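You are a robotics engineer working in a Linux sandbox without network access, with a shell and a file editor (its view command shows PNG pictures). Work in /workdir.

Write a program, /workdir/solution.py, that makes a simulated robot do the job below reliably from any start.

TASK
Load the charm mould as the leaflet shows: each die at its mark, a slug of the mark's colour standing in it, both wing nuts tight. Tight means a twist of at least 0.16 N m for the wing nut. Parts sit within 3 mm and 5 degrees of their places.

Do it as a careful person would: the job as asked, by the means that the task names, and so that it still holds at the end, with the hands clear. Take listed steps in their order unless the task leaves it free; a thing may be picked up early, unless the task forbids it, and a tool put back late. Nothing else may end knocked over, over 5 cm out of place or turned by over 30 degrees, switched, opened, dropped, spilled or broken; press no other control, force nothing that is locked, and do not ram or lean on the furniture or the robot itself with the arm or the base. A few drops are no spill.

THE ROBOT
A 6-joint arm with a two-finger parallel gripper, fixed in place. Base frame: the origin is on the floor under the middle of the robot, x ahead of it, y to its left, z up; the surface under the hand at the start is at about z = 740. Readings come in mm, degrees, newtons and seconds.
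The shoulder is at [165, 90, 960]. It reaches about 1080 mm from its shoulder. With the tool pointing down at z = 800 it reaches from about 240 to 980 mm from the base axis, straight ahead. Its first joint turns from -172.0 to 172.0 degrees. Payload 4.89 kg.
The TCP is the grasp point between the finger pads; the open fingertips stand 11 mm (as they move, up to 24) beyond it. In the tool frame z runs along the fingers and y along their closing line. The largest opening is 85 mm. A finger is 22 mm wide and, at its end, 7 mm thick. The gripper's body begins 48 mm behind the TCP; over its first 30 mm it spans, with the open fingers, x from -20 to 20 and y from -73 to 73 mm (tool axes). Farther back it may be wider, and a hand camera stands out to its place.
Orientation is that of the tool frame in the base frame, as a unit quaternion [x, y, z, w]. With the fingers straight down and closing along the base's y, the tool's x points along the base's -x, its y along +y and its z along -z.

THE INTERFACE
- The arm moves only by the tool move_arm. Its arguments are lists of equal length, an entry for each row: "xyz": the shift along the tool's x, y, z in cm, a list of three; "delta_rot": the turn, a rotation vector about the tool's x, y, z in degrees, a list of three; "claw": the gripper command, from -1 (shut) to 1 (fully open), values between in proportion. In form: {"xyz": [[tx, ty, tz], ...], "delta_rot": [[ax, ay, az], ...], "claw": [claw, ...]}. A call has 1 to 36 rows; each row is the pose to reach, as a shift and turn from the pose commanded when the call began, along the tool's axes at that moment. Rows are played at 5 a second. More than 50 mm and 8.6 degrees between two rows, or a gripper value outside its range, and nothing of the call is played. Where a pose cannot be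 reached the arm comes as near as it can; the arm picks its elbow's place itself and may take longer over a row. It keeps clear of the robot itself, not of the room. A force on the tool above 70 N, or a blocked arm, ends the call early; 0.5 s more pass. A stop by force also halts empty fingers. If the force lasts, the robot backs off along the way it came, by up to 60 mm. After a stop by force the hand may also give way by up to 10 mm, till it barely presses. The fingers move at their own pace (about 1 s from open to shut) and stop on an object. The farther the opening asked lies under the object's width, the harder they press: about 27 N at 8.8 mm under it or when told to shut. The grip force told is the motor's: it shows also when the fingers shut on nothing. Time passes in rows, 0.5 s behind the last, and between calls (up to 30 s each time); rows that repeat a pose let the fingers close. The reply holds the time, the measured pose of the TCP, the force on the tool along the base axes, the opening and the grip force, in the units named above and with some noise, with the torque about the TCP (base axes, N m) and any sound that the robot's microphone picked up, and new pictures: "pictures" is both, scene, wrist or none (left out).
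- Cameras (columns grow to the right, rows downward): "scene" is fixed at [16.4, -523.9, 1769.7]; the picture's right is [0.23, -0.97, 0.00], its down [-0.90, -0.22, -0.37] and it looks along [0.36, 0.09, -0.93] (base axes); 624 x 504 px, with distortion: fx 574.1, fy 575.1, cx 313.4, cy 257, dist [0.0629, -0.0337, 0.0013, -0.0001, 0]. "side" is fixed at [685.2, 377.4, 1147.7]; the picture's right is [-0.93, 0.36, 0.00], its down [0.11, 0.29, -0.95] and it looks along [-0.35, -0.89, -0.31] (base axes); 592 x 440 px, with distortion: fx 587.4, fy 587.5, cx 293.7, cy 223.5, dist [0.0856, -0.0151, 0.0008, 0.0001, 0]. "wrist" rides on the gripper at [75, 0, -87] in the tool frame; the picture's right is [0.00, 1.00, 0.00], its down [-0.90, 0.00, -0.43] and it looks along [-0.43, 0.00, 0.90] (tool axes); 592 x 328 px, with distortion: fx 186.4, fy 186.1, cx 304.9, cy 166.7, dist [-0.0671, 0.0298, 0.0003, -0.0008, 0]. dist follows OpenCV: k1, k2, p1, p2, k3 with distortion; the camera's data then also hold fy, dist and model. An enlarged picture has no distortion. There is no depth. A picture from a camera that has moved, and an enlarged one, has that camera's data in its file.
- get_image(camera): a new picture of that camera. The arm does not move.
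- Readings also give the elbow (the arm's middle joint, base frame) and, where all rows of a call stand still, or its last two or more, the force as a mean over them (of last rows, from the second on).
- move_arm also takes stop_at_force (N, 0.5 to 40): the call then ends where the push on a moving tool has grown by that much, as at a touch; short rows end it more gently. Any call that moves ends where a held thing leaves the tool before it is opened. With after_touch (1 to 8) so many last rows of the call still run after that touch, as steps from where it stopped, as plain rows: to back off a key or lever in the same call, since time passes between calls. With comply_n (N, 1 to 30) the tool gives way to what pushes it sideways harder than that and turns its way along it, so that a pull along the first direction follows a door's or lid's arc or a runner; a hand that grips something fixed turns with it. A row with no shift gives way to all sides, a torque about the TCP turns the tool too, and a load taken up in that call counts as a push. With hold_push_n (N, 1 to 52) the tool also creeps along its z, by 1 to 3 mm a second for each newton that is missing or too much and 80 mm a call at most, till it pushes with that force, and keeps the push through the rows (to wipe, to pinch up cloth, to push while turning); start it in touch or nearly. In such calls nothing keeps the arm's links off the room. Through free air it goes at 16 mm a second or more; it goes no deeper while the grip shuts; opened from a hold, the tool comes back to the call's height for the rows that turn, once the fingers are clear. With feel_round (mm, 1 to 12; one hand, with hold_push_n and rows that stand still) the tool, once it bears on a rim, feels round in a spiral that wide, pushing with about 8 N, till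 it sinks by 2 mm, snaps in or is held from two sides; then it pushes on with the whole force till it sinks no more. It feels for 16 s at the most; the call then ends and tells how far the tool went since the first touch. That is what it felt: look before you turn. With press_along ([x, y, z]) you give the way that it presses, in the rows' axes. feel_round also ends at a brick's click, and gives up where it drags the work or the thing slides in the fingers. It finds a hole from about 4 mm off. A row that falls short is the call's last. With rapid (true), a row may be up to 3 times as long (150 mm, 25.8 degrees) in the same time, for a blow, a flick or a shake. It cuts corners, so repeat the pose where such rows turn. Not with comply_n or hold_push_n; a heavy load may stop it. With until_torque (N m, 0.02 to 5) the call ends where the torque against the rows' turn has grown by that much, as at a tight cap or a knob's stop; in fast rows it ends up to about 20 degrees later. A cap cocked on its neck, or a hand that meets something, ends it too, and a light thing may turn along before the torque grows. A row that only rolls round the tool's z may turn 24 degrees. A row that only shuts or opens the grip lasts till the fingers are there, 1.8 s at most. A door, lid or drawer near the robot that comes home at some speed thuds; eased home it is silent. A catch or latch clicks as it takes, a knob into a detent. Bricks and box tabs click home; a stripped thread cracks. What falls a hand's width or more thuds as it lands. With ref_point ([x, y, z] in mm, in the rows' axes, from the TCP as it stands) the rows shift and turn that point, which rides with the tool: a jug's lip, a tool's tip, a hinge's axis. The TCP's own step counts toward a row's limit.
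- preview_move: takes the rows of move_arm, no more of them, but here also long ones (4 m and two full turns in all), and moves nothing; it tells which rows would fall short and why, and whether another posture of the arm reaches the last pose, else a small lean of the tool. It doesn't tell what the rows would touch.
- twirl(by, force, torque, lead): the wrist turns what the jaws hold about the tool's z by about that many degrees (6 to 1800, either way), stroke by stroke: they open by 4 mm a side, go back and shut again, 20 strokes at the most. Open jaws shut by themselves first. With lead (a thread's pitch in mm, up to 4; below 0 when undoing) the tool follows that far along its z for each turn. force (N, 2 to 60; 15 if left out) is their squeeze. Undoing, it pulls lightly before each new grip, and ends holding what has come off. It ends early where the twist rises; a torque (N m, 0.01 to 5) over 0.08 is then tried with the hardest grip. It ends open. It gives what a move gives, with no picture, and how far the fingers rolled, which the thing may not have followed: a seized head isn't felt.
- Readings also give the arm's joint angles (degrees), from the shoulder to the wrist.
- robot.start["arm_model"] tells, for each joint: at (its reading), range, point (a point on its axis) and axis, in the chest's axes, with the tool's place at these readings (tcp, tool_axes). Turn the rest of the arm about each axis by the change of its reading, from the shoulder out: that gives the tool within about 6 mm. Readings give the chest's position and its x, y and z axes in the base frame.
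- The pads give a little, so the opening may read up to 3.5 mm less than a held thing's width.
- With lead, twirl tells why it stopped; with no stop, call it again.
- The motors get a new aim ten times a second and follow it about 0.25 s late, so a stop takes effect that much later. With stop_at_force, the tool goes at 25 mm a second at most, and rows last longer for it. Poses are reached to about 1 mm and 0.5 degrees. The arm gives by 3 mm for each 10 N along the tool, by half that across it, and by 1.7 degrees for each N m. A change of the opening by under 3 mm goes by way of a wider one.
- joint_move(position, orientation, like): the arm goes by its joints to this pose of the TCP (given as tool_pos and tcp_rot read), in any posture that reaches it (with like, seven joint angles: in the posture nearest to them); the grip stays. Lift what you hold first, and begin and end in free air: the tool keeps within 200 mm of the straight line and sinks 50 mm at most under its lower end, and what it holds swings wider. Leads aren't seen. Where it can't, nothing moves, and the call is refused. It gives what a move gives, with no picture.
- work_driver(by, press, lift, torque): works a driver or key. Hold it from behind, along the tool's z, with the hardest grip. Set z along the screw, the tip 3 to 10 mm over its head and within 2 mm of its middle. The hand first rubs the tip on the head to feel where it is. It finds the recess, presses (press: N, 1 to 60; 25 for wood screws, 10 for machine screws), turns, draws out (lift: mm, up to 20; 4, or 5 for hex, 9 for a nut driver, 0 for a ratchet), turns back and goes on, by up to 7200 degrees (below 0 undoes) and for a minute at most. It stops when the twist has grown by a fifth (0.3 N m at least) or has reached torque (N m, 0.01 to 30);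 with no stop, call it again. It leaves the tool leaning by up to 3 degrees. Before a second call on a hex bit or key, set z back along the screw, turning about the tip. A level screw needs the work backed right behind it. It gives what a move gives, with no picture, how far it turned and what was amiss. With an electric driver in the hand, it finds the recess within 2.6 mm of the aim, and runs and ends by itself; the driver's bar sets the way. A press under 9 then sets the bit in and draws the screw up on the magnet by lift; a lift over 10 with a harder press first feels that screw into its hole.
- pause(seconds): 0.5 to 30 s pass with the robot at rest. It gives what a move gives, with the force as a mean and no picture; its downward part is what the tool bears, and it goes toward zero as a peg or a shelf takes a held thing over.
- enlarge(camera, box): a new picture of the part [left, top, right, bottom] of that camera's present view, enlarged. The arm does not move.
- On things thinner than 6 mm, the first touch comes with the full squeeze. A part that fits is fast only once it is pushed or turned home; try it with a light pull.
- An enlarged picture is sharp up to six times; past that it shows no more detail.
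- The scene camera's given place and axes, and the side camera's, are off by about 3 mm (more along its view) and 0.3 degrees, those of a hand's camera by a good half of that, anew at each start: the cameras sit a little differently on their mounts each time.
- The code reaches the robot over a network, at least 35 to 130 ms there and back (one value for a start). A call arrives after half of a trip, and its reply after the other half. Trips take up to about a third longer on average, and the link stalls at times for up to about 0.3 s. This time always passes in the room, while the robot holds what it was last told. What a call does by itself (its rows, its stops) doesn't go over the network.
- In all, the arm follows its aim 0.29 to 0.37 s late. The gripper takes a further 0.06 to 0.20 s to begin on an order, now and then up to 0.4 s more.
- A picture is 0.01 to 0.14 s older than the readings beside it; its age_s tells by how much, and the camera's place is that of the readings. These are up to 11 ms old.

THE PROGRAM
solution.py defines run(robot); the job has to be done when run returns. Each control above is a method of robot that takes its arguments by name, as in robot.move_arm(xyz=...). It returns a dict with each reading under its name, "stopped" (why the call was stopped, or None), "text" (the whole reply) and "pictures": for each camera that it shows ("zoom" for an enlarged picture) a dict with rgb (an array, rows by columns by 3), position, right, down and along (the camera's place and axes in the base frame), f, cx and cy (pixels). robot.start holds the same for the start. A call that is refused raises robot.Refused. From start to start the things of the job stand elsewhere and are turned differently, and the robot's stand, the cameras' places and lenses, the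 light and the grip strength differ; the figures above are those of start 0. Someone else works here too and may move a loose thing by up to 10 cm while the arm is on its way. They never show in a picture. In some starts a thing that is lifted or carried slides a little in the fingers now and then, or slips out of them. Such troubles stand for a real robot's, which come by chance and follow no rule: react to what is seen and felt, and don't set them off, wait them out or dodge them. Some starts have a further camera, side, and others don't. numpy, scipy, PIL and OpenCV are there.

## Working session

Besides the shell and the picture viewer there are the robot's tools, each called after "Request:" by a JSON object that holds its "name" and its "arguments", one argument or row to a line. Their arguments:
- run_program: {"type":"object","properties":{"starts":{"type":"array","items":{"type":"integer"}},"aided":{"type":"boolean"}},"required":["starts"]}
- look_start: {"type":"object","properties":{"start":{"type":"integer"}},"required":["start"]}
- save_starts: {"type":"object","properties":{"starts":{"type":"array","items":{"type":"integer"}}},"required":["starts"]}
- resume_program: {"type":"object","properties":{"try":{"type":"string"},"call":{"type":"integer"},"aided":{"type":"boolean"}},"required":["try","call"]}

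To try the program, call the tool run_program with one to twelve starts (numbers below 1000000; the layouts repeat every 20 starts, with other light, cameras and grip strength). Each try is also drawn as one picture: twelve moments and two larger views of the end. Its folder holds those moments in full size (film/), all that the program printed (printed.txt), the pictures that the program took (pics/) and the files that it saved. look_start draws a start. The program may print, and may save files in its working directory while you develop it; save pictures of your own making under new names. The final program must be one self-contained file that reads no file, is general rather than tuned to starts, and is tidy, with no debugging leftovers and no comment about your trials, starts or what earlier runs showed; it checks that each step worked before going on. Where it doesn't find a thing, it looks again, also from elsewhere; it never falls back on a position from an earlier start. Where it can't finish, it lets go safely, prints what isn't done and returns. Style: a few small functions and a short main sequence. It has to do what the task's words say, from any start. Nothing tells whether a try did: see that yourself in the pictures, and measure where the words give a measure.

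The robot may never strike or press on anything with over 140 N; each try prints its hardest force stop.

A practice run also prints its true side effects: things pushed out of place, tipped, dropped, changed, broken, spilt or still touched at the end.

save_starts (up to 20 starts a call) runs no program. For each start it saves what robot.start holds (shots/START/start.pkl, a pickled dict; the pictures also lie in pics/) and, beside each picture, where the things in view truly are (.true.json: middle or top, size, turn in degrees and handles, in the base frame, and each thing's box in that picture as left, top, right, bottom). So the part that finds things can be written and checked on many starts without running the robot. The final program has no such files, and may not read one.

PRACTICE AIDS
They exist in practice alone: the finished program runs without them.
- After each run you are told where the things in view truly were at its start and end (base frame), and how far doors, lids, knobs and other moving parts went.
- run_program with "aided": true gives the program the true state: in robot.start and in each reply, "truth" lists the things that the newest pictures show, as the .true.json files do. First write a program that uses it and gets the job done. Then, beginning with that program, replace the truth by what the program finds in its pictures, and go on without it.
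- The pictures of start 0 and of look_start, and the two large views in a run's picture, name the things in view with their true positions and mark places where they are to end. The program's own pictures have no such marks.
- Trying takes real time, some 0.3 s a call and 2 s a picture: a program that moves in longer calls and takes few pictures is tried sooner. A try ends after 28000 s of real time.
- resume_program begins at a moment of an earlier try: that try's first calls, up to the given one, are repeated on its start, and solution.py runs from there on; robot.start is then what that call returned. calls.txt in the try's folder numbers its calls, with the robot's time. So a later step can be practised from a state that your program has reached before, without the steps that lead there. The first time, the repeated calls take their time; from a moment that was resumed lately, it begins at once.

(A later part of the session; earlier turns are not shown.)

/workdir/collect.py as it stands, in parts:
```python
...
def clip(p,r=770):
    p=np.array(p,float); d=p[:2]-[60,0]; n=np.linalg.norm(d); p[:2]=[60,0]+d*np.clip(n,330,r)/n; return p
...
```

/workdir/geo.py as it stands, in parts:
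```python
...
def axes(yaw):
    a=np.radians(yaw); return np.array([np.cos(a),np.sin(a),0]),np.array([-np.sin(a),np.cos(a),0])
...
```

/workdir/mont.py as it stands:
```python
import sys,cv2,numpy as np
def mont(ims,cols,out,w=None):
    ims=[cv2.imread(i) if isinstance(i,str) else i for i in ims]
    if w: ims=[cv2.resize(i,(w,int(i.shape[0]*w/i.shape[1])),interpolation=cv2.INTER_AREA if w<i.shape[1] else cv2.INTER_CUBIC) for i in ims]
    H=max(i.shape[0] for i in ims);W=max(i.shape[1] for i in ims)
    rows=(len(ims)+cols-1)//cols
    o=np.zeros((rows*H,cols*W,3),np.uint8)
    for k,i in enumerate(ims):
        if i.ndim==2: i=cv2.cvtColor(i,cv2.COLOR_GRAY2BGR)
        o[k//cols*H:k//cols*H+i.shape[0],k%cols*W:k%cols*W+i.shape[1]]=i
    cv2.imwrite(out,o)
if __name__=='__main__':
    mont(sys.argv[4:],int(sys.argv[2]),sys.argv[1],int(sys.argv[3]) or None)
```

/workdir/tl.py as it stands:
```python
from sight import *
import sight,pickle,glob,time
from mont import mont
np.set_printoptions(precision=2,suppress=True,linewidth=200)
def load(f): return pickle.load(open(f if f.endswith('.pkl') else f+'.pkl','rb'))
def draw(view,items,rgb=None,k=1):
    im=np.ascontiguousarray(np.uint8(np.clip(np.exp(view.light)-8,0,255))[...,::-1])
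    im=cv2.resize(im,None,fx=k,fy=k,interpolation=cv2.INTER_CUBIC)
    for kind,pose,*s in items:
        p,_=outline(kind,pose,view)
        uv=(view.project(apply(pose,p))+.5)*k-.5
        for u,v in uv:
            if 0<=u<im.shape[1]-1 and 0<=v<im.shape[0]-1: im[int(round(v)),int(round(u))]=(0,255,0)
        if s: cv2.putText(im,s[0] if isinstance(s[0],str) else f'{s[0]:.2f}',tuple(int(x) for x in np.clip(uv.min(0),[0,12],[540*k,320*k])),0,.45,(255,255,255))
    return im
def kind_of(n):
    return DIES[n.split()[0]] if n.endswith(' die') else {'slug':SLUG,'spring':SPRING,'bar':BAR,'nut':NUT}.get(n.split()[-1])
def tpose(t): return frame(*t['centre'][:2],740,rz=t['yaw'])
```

```bash
cd /workdir; mkdir -p src; cat > src/1_geometry.py <<'E'
"""Load the charm mould: dies, slugs, press bar, springs and wing nuts, all found with the hand camera."""
import itertools

import cv2
import numpy as np
from scipy.optimize import least_squares
from scipy.spatial.transform import Rotation

TABLE = 740.0
TRAVEL = TABLE + 185


class Problem(Exception):
    """A step that did not work."""


# ---------------------------------------------------------------- poses: 4 x 4, mm and degrees

def frame(x=0, y=0, z=0, rx=0, ry=0, rz=0):
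    pose = np.eye(4)
    pose[:3, :3] = Rotation.from_rotvec([rx, ry, rz], degrees=True).as_matrix()
    pose[:3, 3] = x, y, z
    return pose


def apply(pose, points):
    return np.asarray(points, float) @ pose[:3, :3].T + pose[:3, 3]


def inv(pose):
    return np.linalg.inv(pose)


def turn_of(pose):
    return Rotation.from_matrix(pose[:3, :3]).as_rotvec(degrees=True)


def yaw_of(pose):
    return np.degrees(np.arctan2(pose[1, 0], pose[0, 0]))


def wrap(angle, period=360):
    return (angle + period / 2) % period - period / 2


def apart(a, b):
    return np.linalg.norm(a[:3, 3] - b[:3, 3])


def at_height(pose, z):
    return frame(z=z - pose[2, 3]) @ pose


def downward(x=0, y=0, z=0, yaw=0, pitch=0):
    """A tool pose with the fingers down and the camera towards yaw."""
    return frame(x, y, z, rz=yaw) @ frame(rx=180) @ frame(ry=pitch)


# ---------------------------------------------------------------- the things' shapes, as a camera sees them

def polar(radii, z, x=0, y=0):
    a = np.linspace(0, 2 * np.pi, len(radii), endpoint=False)
    return np.column_stack([x + radii * np.cos(a), y + radii * np.sin(a), np.full(len(a), z)])


def ring(diameter, z, x=0, y=0):
    return polar(np.full(36, diameter / 2), z, x, y)


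def oblong(length, width, corner, z, x=0, y=0):
    a = np.radians([q + k for q in (0, 90, 180, 270) for k in (1, 30, 60, 89)])
    way = np.column_stack([np.cos(a), np.sin(a)])
    xy = np.sign(way) * [length / 2 - corner, width / 2 - corner] + corner * way + [x, y]
    return np.column_stack([xy, np.full(len(a), z)])


class Kind:
    """A shape of convex solids and flat loops (counter-clockwise from outside) that repeats every period."""

    def __init__(self, solids, loops, period):
        self.solids, self.loops, self.period = [np.vstack(s) for s in solids], loops, period
        self.points = np.vstack(self.solids + loops)
        self.height = self.points[:, 2].max()
        self.radius = np.hypot(*self.points[:, :2].T).max()


FIGURES = {
    'flower': np.tile([17.7, 17.4, 16.9, 16.1, 14.7, 12.9, 10.1, 13.1, 14.9, 16.1, 17.0, 17.4], 5),
    'star': np.tile([18.0, 15.3, 13.0, 11.2, 10.0, 9.35, 9.1, 9.35, 10.0, 11.2, 13.0, 15.3], 5),
    'heart': np.array([15.4, 15.7, 16.2, 16.8, 17.4, 17.8, 18.1, 18.1, 18.0, 17.6, 17.0, 15.9, 14.3, 12.0, 9.6,
                       8.3, 9.6, 12.0, 14.5, 16.2, 17.3, 17.9, 18.1, 18.1, 17.8, 17.4, 16.7, 16.0, 15.5, 15.0,
                       14.7, 14.6, 14.5, 14.4, 14.3, 14.3, 14.3, 14.6, 14.8, 15.2, 15.5, 16.1, 16.8, 17.5, 18.0,
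                       18.0, 17.3, 16.3, 15.5, 14.9, 14.6, 14.6, 14.7, 14.9, 15.0, 15.0, 15.1, 15.1, 15.2, 15.3])}
POCKETS, STUDS, MIDLINE, STUD_TOP = (-56, 0, 56), (-100, 100), 7, 104
MARKS = np.array([(x, -26.9, 20) for x in POCKETS])
WING = np.array([(5.9, 8.2), (11.4, 18.5), (16.4, 19.4), (18.5, 17.4), (19.4, 12.8), (12.3, 3.4), (8, 2.2)])

DIES = {name: Kind([[oblong(41.5, 41.5, 1.7, 0), oblong(41.7, 41.7, 1.7, 22)]],
                   [oblong(41.7, 41.7, 1.7, 22), polar(radii, 22)], 360) for name, radii in FIGURES.items()}
SLUG = Kind([[ring(12.6, 0), ring(13.75, 0.8), ring(13.75, 21.2), ring(12.6, 22)]], [ring(13.5, 21.7)], 0)
SPRING = Kind([[ring(19.7, 0), ring(19.9, 25)]], [ring(19.9, 25), ring(9.4, 25)], 0)
BAR = Kind([[oblong(227, 35.4, 3, 6), oblong(227, 35.4, 3, 18)]],
           [oblong(227, 35.4, 3, 18)] + [ring(8.3, 18, x) for x in STUDS], 180)
NUT = Kind([[ring(16.1, 0), ring(16.6, 8.3)]]
           + [[np.insert(WING * [side, 1], 1, y, axis=1) for y in (-1.6, 1.6)] for side in (-1, 1)],
           [ring(16.6, 8.3), ring(8.2, 8.3)], 180)
MOULD = Kind([], [oblong(231, 75, 3, 20)] + [oblong(45, 45, 1, 20, x, MIDLINE) for x in POCKETS]
             + [oblong(32, 19.6, 2, 20, x, y) for x, y, _ in MARKS], 360)


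E
cat > src/2_sight.py <<'E'
# ---------------------------------------------------------------- pictures

class View:
    """An enlarged picture of the hand camera. mount corrects the camera's given place."""

    def __init__(self, picture, mount):
        self.given = np.eye(4)
        self.given[:3] = np.column_stack([picture[k] for k in ('right', 'down', 'along', 'position')])
        self.mount, self.f = mount, picture['f']
        self.centre = np.array([picture['cx'], picture['cy']]) - 0.5
        self.light = np.log(cv2.GaussianBlur(np.float32(picture['rgb']), (0, 0), 0.8) + 8)
        self.size = np.array(self.light.shape[1::-1])
        tint, table = self.light[..., [0, 2]] - self.light[..., [1]], np.array([0.07, -0.18])
        for spread in (0.12, 0.06, 0.04):
            near = tint[::4, ::4][np.linalg.norm(tint[::4, ::4] - table, axis=2) < spread]
            table = np.median(near, axis=0) if len(near) > 500 else table
        self.tint = np.complex64((tint - table) @ [1, 1j])

    @property
    def eye(self):
        return (self.given @ self.mount)[:3, 3]

    def project(self, points):
        seen = apply(inv(self.given @ self.mount), points)
        return self.centre + self.f * seen[..., :2] / np.maximum(seen[..., 2:], 1e-3)

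    def shows(self, pixels):
        return np.all((pixels >= 2) & (pixels < self.size - 2), axis=-1)

    def grain(self, pose):
        """Millimetres for each pixel at that place."""
        return np.linalg.norm(self.eye - pose[:3, 3]) / self.f

    def coloured(self, colour):
        """Where the tint, counted from the table's, has this hue and strength."""
        hue, spread, least, most = colour
        return np.float32((np.abs(wrap(np.angle(self.tint, deg=True) - hue)) < spread)
                          & (np.abs(self.tint) > least) & (np.abs(self.tint) < most))

    def flatten(self, image, plane, half, grain):
        """The image laid on the plane's xy out to half each way, what of it the view shows, and its scale."""
        steps = np.arange(-round(half / grain), round(half / grain) + 1) * grain
        pixels = self.project(apply(plane, np.dstack([*np.meshgrid(steps, steps), np.zeros((len(steps),) * 2)])))
        return sample(image, pixels), self.shows(pixels), steps


def sample(image, pixels):
    pixels = np.float32(np.clip(pixels, -9, 9999))
    return cv2.remap(image, pixels[..., 0], pixels[..., 1], cv2.INTER_LINEAR, borderMode=cv2.BORDER_REPLICATE)


def outline(kind, pose, view):
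    """Points on the edges that the view should show, and the edges' directions, in the thing's frame."""
    def pixels(points):
        return np.float32(view.project(apply(pose, points)))

    hulls = [s[cv2.convexHull(pixels(s), returnPoints=False)[:, 0]] for s in kind.solids]
    loops = [loop for loop in kind.loops if cv2.contourArea(pixels(loop), oriented=True) < 0]
    step, points, ways = max(0.8, kind.radius / 40), [], []
    for n, loop in enumerate(hulls + loops):
        way = np.roll(loop, -1, axis=0) - loop
        length = np.linalg.norm(way, axis=1) + 1e-9
        along = np.arange(step / 2, length.sum(), step)
        k = np.searchsorted(np.cumsum(length), along)
        at = loop[k] + way[k] * (1 - (np.cumsum(length)[k] - along) / length[k])[:, None]
        free = np.ones(len(at), bool)
        for m, hull in enumerate(hulls):
            if m != (n if n < len(hulls) else 0):
                corners = pixels(hull) @ [1, 1j]
                side = ((pixels(at) @ [1, 1j])[:, None] - corners) * np.conj(np.roll(corners, -1) - corners)
                free &= np.any(side.imag < 0, axis=1)
        points.append(at[free])
        ways.append((way / length[:, None])[k][free])
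    return np.vstack(points), np.vstack(ways)


def find_edges(kind, pose, view, reach):
    """For each point of the outline: the best edge across it within reach, and how clear that edge is."""
    points, ways = outline(kind, pose, view)
    at = view.project(apply(pose, points))
    way = view.project(apply(pose, points + 0.1 * ways)) - at
    way /= np.linalg.norm(way, axis=1, keepdims=True) + 1e-9
    across = way[:, ::-1] * [1, -1]
    span = max(reach / view.grain(pose), 2)
    steps = np.arange(-np.ceil(span) - 2, np.ceil(span) + 2.1, 0.5)
    line = at[:, None] + steps[:, None] * across[:, None]
    profile = np.mean([sample(view.light, line + k * way[:, None]) for k in (-1.5, 0, 1.5)], axis=0)
    slope, steps = np.linalg.norm(profile[:, 4:] - profile[:, :-4], axis=2), steps[2:-2]
    peak = np.pad((slope[:, 1:-1] >= slope[:, :-2]) & (slope[:, 1:-1] >= slope[:, 2:]), [(0, 0), (1, 1)])
    clear = peak * slope ** 2 / (slope ** 2 + 0.06 ** 2) * view.shows(at)[:, None]
    best = np.argmax(clear * slope ** 0.25 * np.exp(-(steps / span) ** 2), axis=1).clip(1, len(steps) - 2)
    rows = np.arange(len(at))
    before, top, after = (slope[rows, best + k] for k in (-1, 0, 1))
    shift = steps[best] + np.clip(0.25 * (after - before) / (2 * top - before - after + 1e-6), -0.5, 0.5)
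    return points, at + shift[:, None] * across, across * view.grain(pose), clear[rows, best]


def fit(kind, pose, views, freedom, axes=np.eye(4), reaches=(2.5, 1.5, 0.8, 0.6)):
    """Lay the outline on the pictures' edges, with so much freedom along and about the axes.

    Gives the pose and the share of the outline that is found.
    """
    pivot = axes.copy()
    pivot[:3, 3] = apply(pose, [0, 0, kind.height / 2])
    basis = np.diag(freedom)[:, np.flatnonzero(freedom)]

    def moved(x):
        return pivot @ frame(*basis @ x) @ inv(pivot) @ pose

    def misfit(x):
        return np.concatenate([np.sum((view.project(apply(moved(x), points)) - found) * across, axis=1)
                               for view, (points, found, across, _) in zip(views, edges)])

    x, grain = np.zeros(basis.shape[1]), np.mean([view.grain(pose) for view in views])
    for reach in reaches:
        edges = [find_edges(kind, moved(x), view, reach) for view in views]
        clear, error = np.concatenate([e[3] for e in edges]), misfit(x)
        slope = np.column_stack([misfit(x + 1e-3 * e) - error for e in np.eye(len(x))]) / 1e-3
        step, loose = np.zeros(len(x)), max(reach / 3, grain / 2)
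        for _ in range(8):
            weight = clear / (1 + ((error + slope @ step) / loose) ** 2) / (3 * loose) ** 2
            step = -np.linalg.solve(slope.T * weight @ slope + np.eye(len(x)), slope.T * weight @ error + x)
        x = x + step
    return moved(x), np.mean(clear * np.exp(-(misfit(x) / max(0.45, 0.8 * grain)) ** 2))


def search(kind, poses, view, reach, grain):
    """Slide each of the poses sideways by up to reach. Gives the one whose outline meets the most edges."""
    plane = frame(*apply(poses[0], [0, 0, kind.height]))
    eye, drawings = apply(inv(plane), view.eye), []
    for pose in poses:
        points, ways = outline(kind, pose, view)
        ends = apply(inv(plane) @ pose, [points, points + 0.1 * ways]) - eye
        ends = eye[:2] - ends[..., :2] * eye[2] / ends[..., 2:]
        drawings.append((np.rint(ends[0] / grain).astype(int), np.exp(2j * np.angle((ends[1] - ends[0]) @ [1, 1j]))))
    half = max(np.abs(cells).max() for cells, _ in drawings)
    soft = cv2.GaussianBlur(view.light, (0, 0), 0.5 * grain / view.grain(plane))
    flat, shown, steps = view.flatten(soft, plane, half * grain + reach, grain)
    slope = (cv2.Sobel(flat, -1, 0, 1) - 1j * cv2.Sobel(flat, -1, 1, 0)) / 4
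    field = np.sum(slope ** 2, axis=2) / (np.sum(np.abs(slope) ** 2, axis=2) + 0.08 ** 2) * shown
    field = cv2.GaussianBlur(np.float32(np.dstack([field.real, field.imag])), (0, 0), 0.8)
    found = []
    for pose, (cells, way) in zip(poses, drawings):
        pattern = np.zeros((2 * half + 1, 2 * half + 1, 2), np.float32)
        np.add.at(pattern, (cells[:, 1] + half, cells[:, 0] + half), np.column_stack([way.real, way.imag]) / len(way))
        _, top, _, (u, v) = cv2.minMaxLoc(cv2.matchTemplate(field, pattern, cv2.TM_CCORR))
        found.append((top, frame(steps[u + half], steps[v + half]) @ pose))
    return max(found, key=lambda f: f[0])[1]


def blobs(view, colour, size, height, count):
    """The middles of the clearest patches of that colour and about that size, at this height."""
    ahead = view.given[:3, 2] - 0.3 * view.given[:3, 1]
    plane = frame(*(view.eye + ahead * (height - view.eye[2]) / ahead[2]))
    flat, shown, steps = view.flatten(view.coloured(colour), plane, 1.2 * (view.eye[2] - height), 2)
    inner, outer = (cv2.GaussianBlur(flat * shown, (0, 0), k * size / 2) for k in (0.3, 0.8))
    score = inner - outer
    v, u = np.nonzero((score >= cv2.dilate(score, np.ones((size, size)))) & (score > 0.1))
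    order = np.argsort(-score[v, u])[:count]
    return apply(plane, np.column_stack([steps[u], steps[v], 0 * u]))[order]


def read_mark(view, place):
    """The middle of the mark near that place in the picture, its figure and its hue; None if it isn't seen."""
    flat, shown, steps = view.flatten(view.light, place, 14, 0.2)
    light, middle = np.exp(flat).min(axis=2), len(steps) // 2
    _, labels, stats, centres = cv2.connectedComponentsWithStats(np.uint8(light < 0.55 * np.percentile(light, 85)))
    n = labels[middle, middle]
    if n == 0 or not 80 < stats[n, 4] * 0.2 ** 2 < 230 or not shown[labels == n].all():
        return None

    def overlap(name):
        drawn = cv2.fillPoly(np.zeros(light.shape, np.uint8),
                             [np.int32(np.rint(polar(0.48 * FIGURES[name] + 0.5, 0)[:, :2] / 0.2 + centres[n]))], 1)
        return np.sum(drawn & (labels == n)) / np.sum(drawn | (labels == n))

    pixel = view.project(apply(place, [*(steps[0] + 0.2 * centres[n]), 0]))
    return pixel, max(FIGURES, key=overlap), np.angle(view.tint[round(pixel[1]), round(pixel[0])], deg=True)


E
cat > build.sh <<'E'
cd /workdir; cat src/[0-9]*.py > core.py
E
sh build.sh; sed -i 's/from sight import \*/from core import */; s/import sight,/import core,/' tl.py
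cat > t15.py <<'E'
from tl import *
mounts=pickle.load(open('mounts3.pkl','rb')); MP=pickle.load(open('moulds3.pkl','rb'))
items={'flower die':(DIES['flower'],(-68,20,.3,2),34),'star die':(DIES['star'],(-68,20,.3,2),34),'heart die':(DIES['heart'],(-68,20,.3,2),34),
 'purple':(SLUG,(74,20,.25,2),16),'yellow':(SLUG,(-86,15,.25,2),16),'red':(SLUG,(10,20,.25,2),16),'die spring':(SPRING,(122,20,.3,2),20),'wing nut':(NUT,(110,45,.05,.3),16),'press bar':(BAR,(115,35,.08,.3),36)}
S={};tt={}
for d in sorted(glob.glob('runs/011_start*')):
    T,M,my=pickle.load(open(d+'/T.pkl','rb')); best={}
    print(d,[ (r[1],round(r[2])) if r else None for k in (0,1,2) for r in [read_mark(View(load(d+f'/c{k}'),mounts[d]),MP[d]@frame(*m)) for m in MARKS]])
    for f in sorted(glob.glob(d+'/s?.pkl')):
        v=View(load(f),mounts[d])
        for n,(k,col,size) in items.items():
            t0=time.time()
            for p in blobs(v,col,size,740+k.height*.6,10):
                q=apply(inv(MP[d]),p)
                if abs(q[0])<135 and abs(q[1])<48: continue
                step=min(10,4*21/k.radius*2) 
                P=search(k,[frame(*p[:2],740,rz=a) for a in (np.arange(0,k.period,max(3,min(10,240/k.radius))) if k.period else [0])],v,max(8,k.radius*.5 if k is not BAR else 110),max(1,k.radius/60))
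                P,s=fit(k,P,[v],[3,3,0,0,0,5 if k.period else 0])
                m=[i for i,t in enumerate(T) if kind_of(t['name']) is k and np.linalg.norm(P[:2,3]-t['centre'][:2])<4 and (not k.period or abs(wrap(yaw_of(P)-t['yaw'],k.period))<8)]
                near=min(T,key=lambda t:np.linalg.norm(P[:2,3]-t['centre'][:2]))['name']
                if m: best[m[0]]=max(best.get(m[0],0),s)
                else: S.setdefault(n,[]).append((round(s,2),near,d[-2:],f[-6:-4]))
            tt[n]=tt.get(n,0)+(time.time()-t0)/40
    print('   ',[(t['name'].split()[-1],round(float(best.get(i,0)),2)) for i,t in enumerate(T) if kind_of(t['name'])])
for n,s in S.items(): print(n,len(s),round(tt[n],2),[(float(a),b,c,e) for a,b,c,e in sorted(s)[::-1][:5]])
E
python3 t15.py
```

```text
runs/011_start21 [('flower', 75), ('star', -86), ('heart', 8), ('flower', 76), ('star', -86), ('heart', 10), ('flower', 76), ('star', -86), ('heart', 10)]
    [('die', 0.81), ('slug', 0.86), ('die', 0.84), ('slug', 0.76), ('die', 0.86), ('slug', 0.83), ('bar', 0.72), ('spring', 0.85), ('spring', 0.85), ('nut', 0.0), ('nut', 0.7)]
runs/011_start22 [('flower', 74), ('star', -86), ('heart', 10), ('flower', 76), ('star', -87), ('heart', 10), ('flower', 75), ('star', -86), ('heart', 10)]
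    [('die', 0.75), ('slug', 0.87), ('die', 0.91), ('slug', 0.77), ('die', 0.87), ('slug', 0.73), ('bar', 0.72), ('spring', 0.58), ('spring', 0.7), ('nut', 0.65), ('nut', 0.67)]
runs/011_start25 [('flower', 74), ('star', -86), ('heart', 9), ('flower', 76), ('star', -87), ('heart', 10), ('flower', 75), ('star', -86), ('heart', 9)]
    [('die', 0.83), ('slug', 0.86), ('die', 0.82), ('slug', 0.81), ('die', 0.9), ('slug', 0.87), ('bar', 0.78), ('spring', 0.85), ('spring', 0.84), ('nut', 0.69), ('nut', 0.74)]
runs/011_start26 [('flower', 75), ('star', -86), ('heart', 9), ('flower', 77), ('star', -85), ('heart', 10), ('flower', 76), ('star', -86), ('heart', 9)]
    [('die', 0.73), ('slug', 0.89), ('die', 0.84), ('slug', 0.81), ('die', 0.87), ('slug', 0.85), ('bar', 0.74), ('spring', 0.75), ('spring', 0.75), ('nut', 0.69), ('nut', 0.69)]
runs/011_start27 [('flower', 74), ('star', -86), ('heart', 9), ('flower', 76), ('star', -86), ('heart', 10), ('flower', 76), ('star', -86), ('heart', 10)]
    [('die', 0.76), ('slug', 0.8), ('die', 0.82), ('slug', 0.73), ('die', 0.86), ('slug', 0.81), ('bar', 0.84), ('spring', 0.74), ('spring', 0.75), ('nut', 0.61), ('nut', 0.64)]
runs/011_start29 [('flower', 75), ('star', -86), ('heart', 9), ('flower', 76), ('star', -85), ('heart', 11), ('flower', 76), ('star', -85), ('heart', 10)]
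    [('die', 0.83), ('slug', 0.81), ('die', 0.82), ('slug', 0.86), ('die', 0.88), ('slug', 0.88), ('bar', 0.76), ('spring', 0.72), ('spring', 0.89), ('nut', 0.71), ('nut', 0.63)]
runs/011_start32 [('flower', 75), ('star', -86), ('heart', 10), ('flower', 76), ('star', -85), ('heart', 9), ('flower', 76), ('star', -86), ('heart', 11)]
    [('die', 0.84), ('slug', 0.88), ('die', 0.83), ('slug', 0.81), ('die', 0.9), ('slug', 0.83), ('bar', 0.72), ('spring', 0.69), ('spring', 0.77), ('nut', 0.67), ('nut', 0.72)]
runs/011_start34 [('flower', 74), ('star', -87), ('heart', 8), ('flower', 75), ('star', -86), ('heart', 10), ('star', 76), ('star', -86), ('heart', 10)]
    [('die', 0.69), ('slug', 0.73), ('die', 0.6), ('slug', 0.72), ('die', 0.76), ('slug', 0.85), ('bar', 0.59), ('spring', 0.75), ('spring', 0.59), ('nut', 0.0), ('nut', 0.6)]
runs/011_start36 [('flower', 75), ('star', -86), ('heart', 9), ('flower', 76), ('star', -85), ('heart', 11), ('flower', 76), ('star', -86), ('heart', 10)]
    [('die', 0.81), ('slug', 0.83), ('die', 0.87), ('slug', 0.79), ('die', 0.85), ('slug', 0.84), ('bar', 0.72), ('spring', 0.7), ('spring', 0.7), ('nut', 0.69), ('nut', 0.67)]
runs/011_start37 [('flower', 75), ('star', -86), ('heart', 8), ('flower', 76), ('star', -87), ('heart', 10), ('flower', 76), ('star', -86), ('heart', 10)]
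    [('die', 0.81), ('slug', 0.8), ('die', 0.92), ('slug', 0.84), ('die', 0.91), ('slug', 0.74), ('bar', 0.8), ('spring', 0.85), ('spring', 0.86), ('nut', 0.66), ('nut', 0.7)]
flower die 151 0.92 [(0.75, 'heart die', '32', 's1'), (0.75, 'heart die', '25', 's1'), (0.74, 'star die', '36', 's0'), (0.74, 'heart die', '37', 's1'), (0.74, 'heart die', '37', 's0')]
star die 153 0.88 [(0.74, 'heart die', '27', 's1'), (0.74, 'heart die', '25', 's1'), (0.74, 'flower die', '32', 's0'), (0.74, 'flower die', '29', 's0'), (0.73, 'heart die', '37', 's1')]
heart die 152 0.9 [(0.78, 'flower die', '29', 's0'), (0.77, 'flower die', '32', 's0'), (0.77, 'flower die', '25', 's0'), (0.75, 'star die', '37', 's0'), (0.75, 'flower die', '36', 's1')]
yellow 200 0.17 [(0.65, 'star die', '21', 's0'), (0.63, 'heart die', '32', 's1'), (0.61, 'flower die', '29', 's0'), (0.6, 'heart die', '36', 's2'), (0.6, 'flower die', '25', 's0')]
red 34 0.08 [(0.52, 'plastic slug', '25', 's2'), (0.49, 'leaflet', '26', 's2'), (0.49, 'ladybird', '32', 's0'), (0.48, 'ladybird', '29', 's1'), (0.46, 'ladybird', '29', 's0')]
wing nut 284 1.04 [(0.62, 'wing nut', '36', 's3'), (0.58, 'wing nut', '34', 's2'), (0.57, 'wing nut', '25', 's3'), (0.56, 'wing nut', '29', 's3'), (0.55, 'wing nut', '34', 's3')]
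press bar 146 2.66 [(0.6, 'press bar', '36', 's1'), (0.54, 'press bar', '37', 's2'), (0.53, 'press bar', '37', 's2'), (0.53, 'press bar', '37', 's2'), (0.51, 'press bar', '26', 's2')]
purple 9 0.07 [(0.5, 'leaflet', '25', 's2'), (0.42, 'plastic slug', '25', 's1'), (0.42, 'leaflet', '26', 's2'), (0.35, 'plastic slug', '34', 's2'), (0.32, 'leaflet', '26', 's1')]
die spring 6 0.08 [(0.33, 'leaflet', '25', 's1'), (0.27, 'leaflet', '25', 's2'), (0.24, 'die spring', '26', 's1'), (0.2, 'die spring', '36', 's2'), (0.15, 'tall stem', '27', 's1')]
```

```bash
cd /workdir; cat > t16.py <<'E'
from tl import *
mounts=pickle.load(open('mounts3.pkl','rb')); ims=[]
for d in ['runs/011_start21','runs/011_start34']:
    T,M,my=pickle.load(open(d+'/T.pkl','rb'))
    for k in (2,3):
        v=View(load(d+f'/s{k}'),mounts[d]); im=draw(v,[(NUT,tpose(t),fit(NUT,tpose(t),[v],[3,3,0,0,0,5])[1]) for t in T if t['name']=='wing nut'])
        m=v.coloured((110,45,.05,.3)); 
        for p in blobs(v,(110,45,.05,.3),16,752,10): cv2.circle(im,tuple(v.project(p).astype(int).tolist()),4,(0,0,255))
        ims+=[im,np.uint8(m*255),np.uint8(np.clip(np.abs(v.tint)*2000,0,255))]
mont(ims,3,'v/a.png')
E
python3 t16.py
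```

```text
(no output)
```

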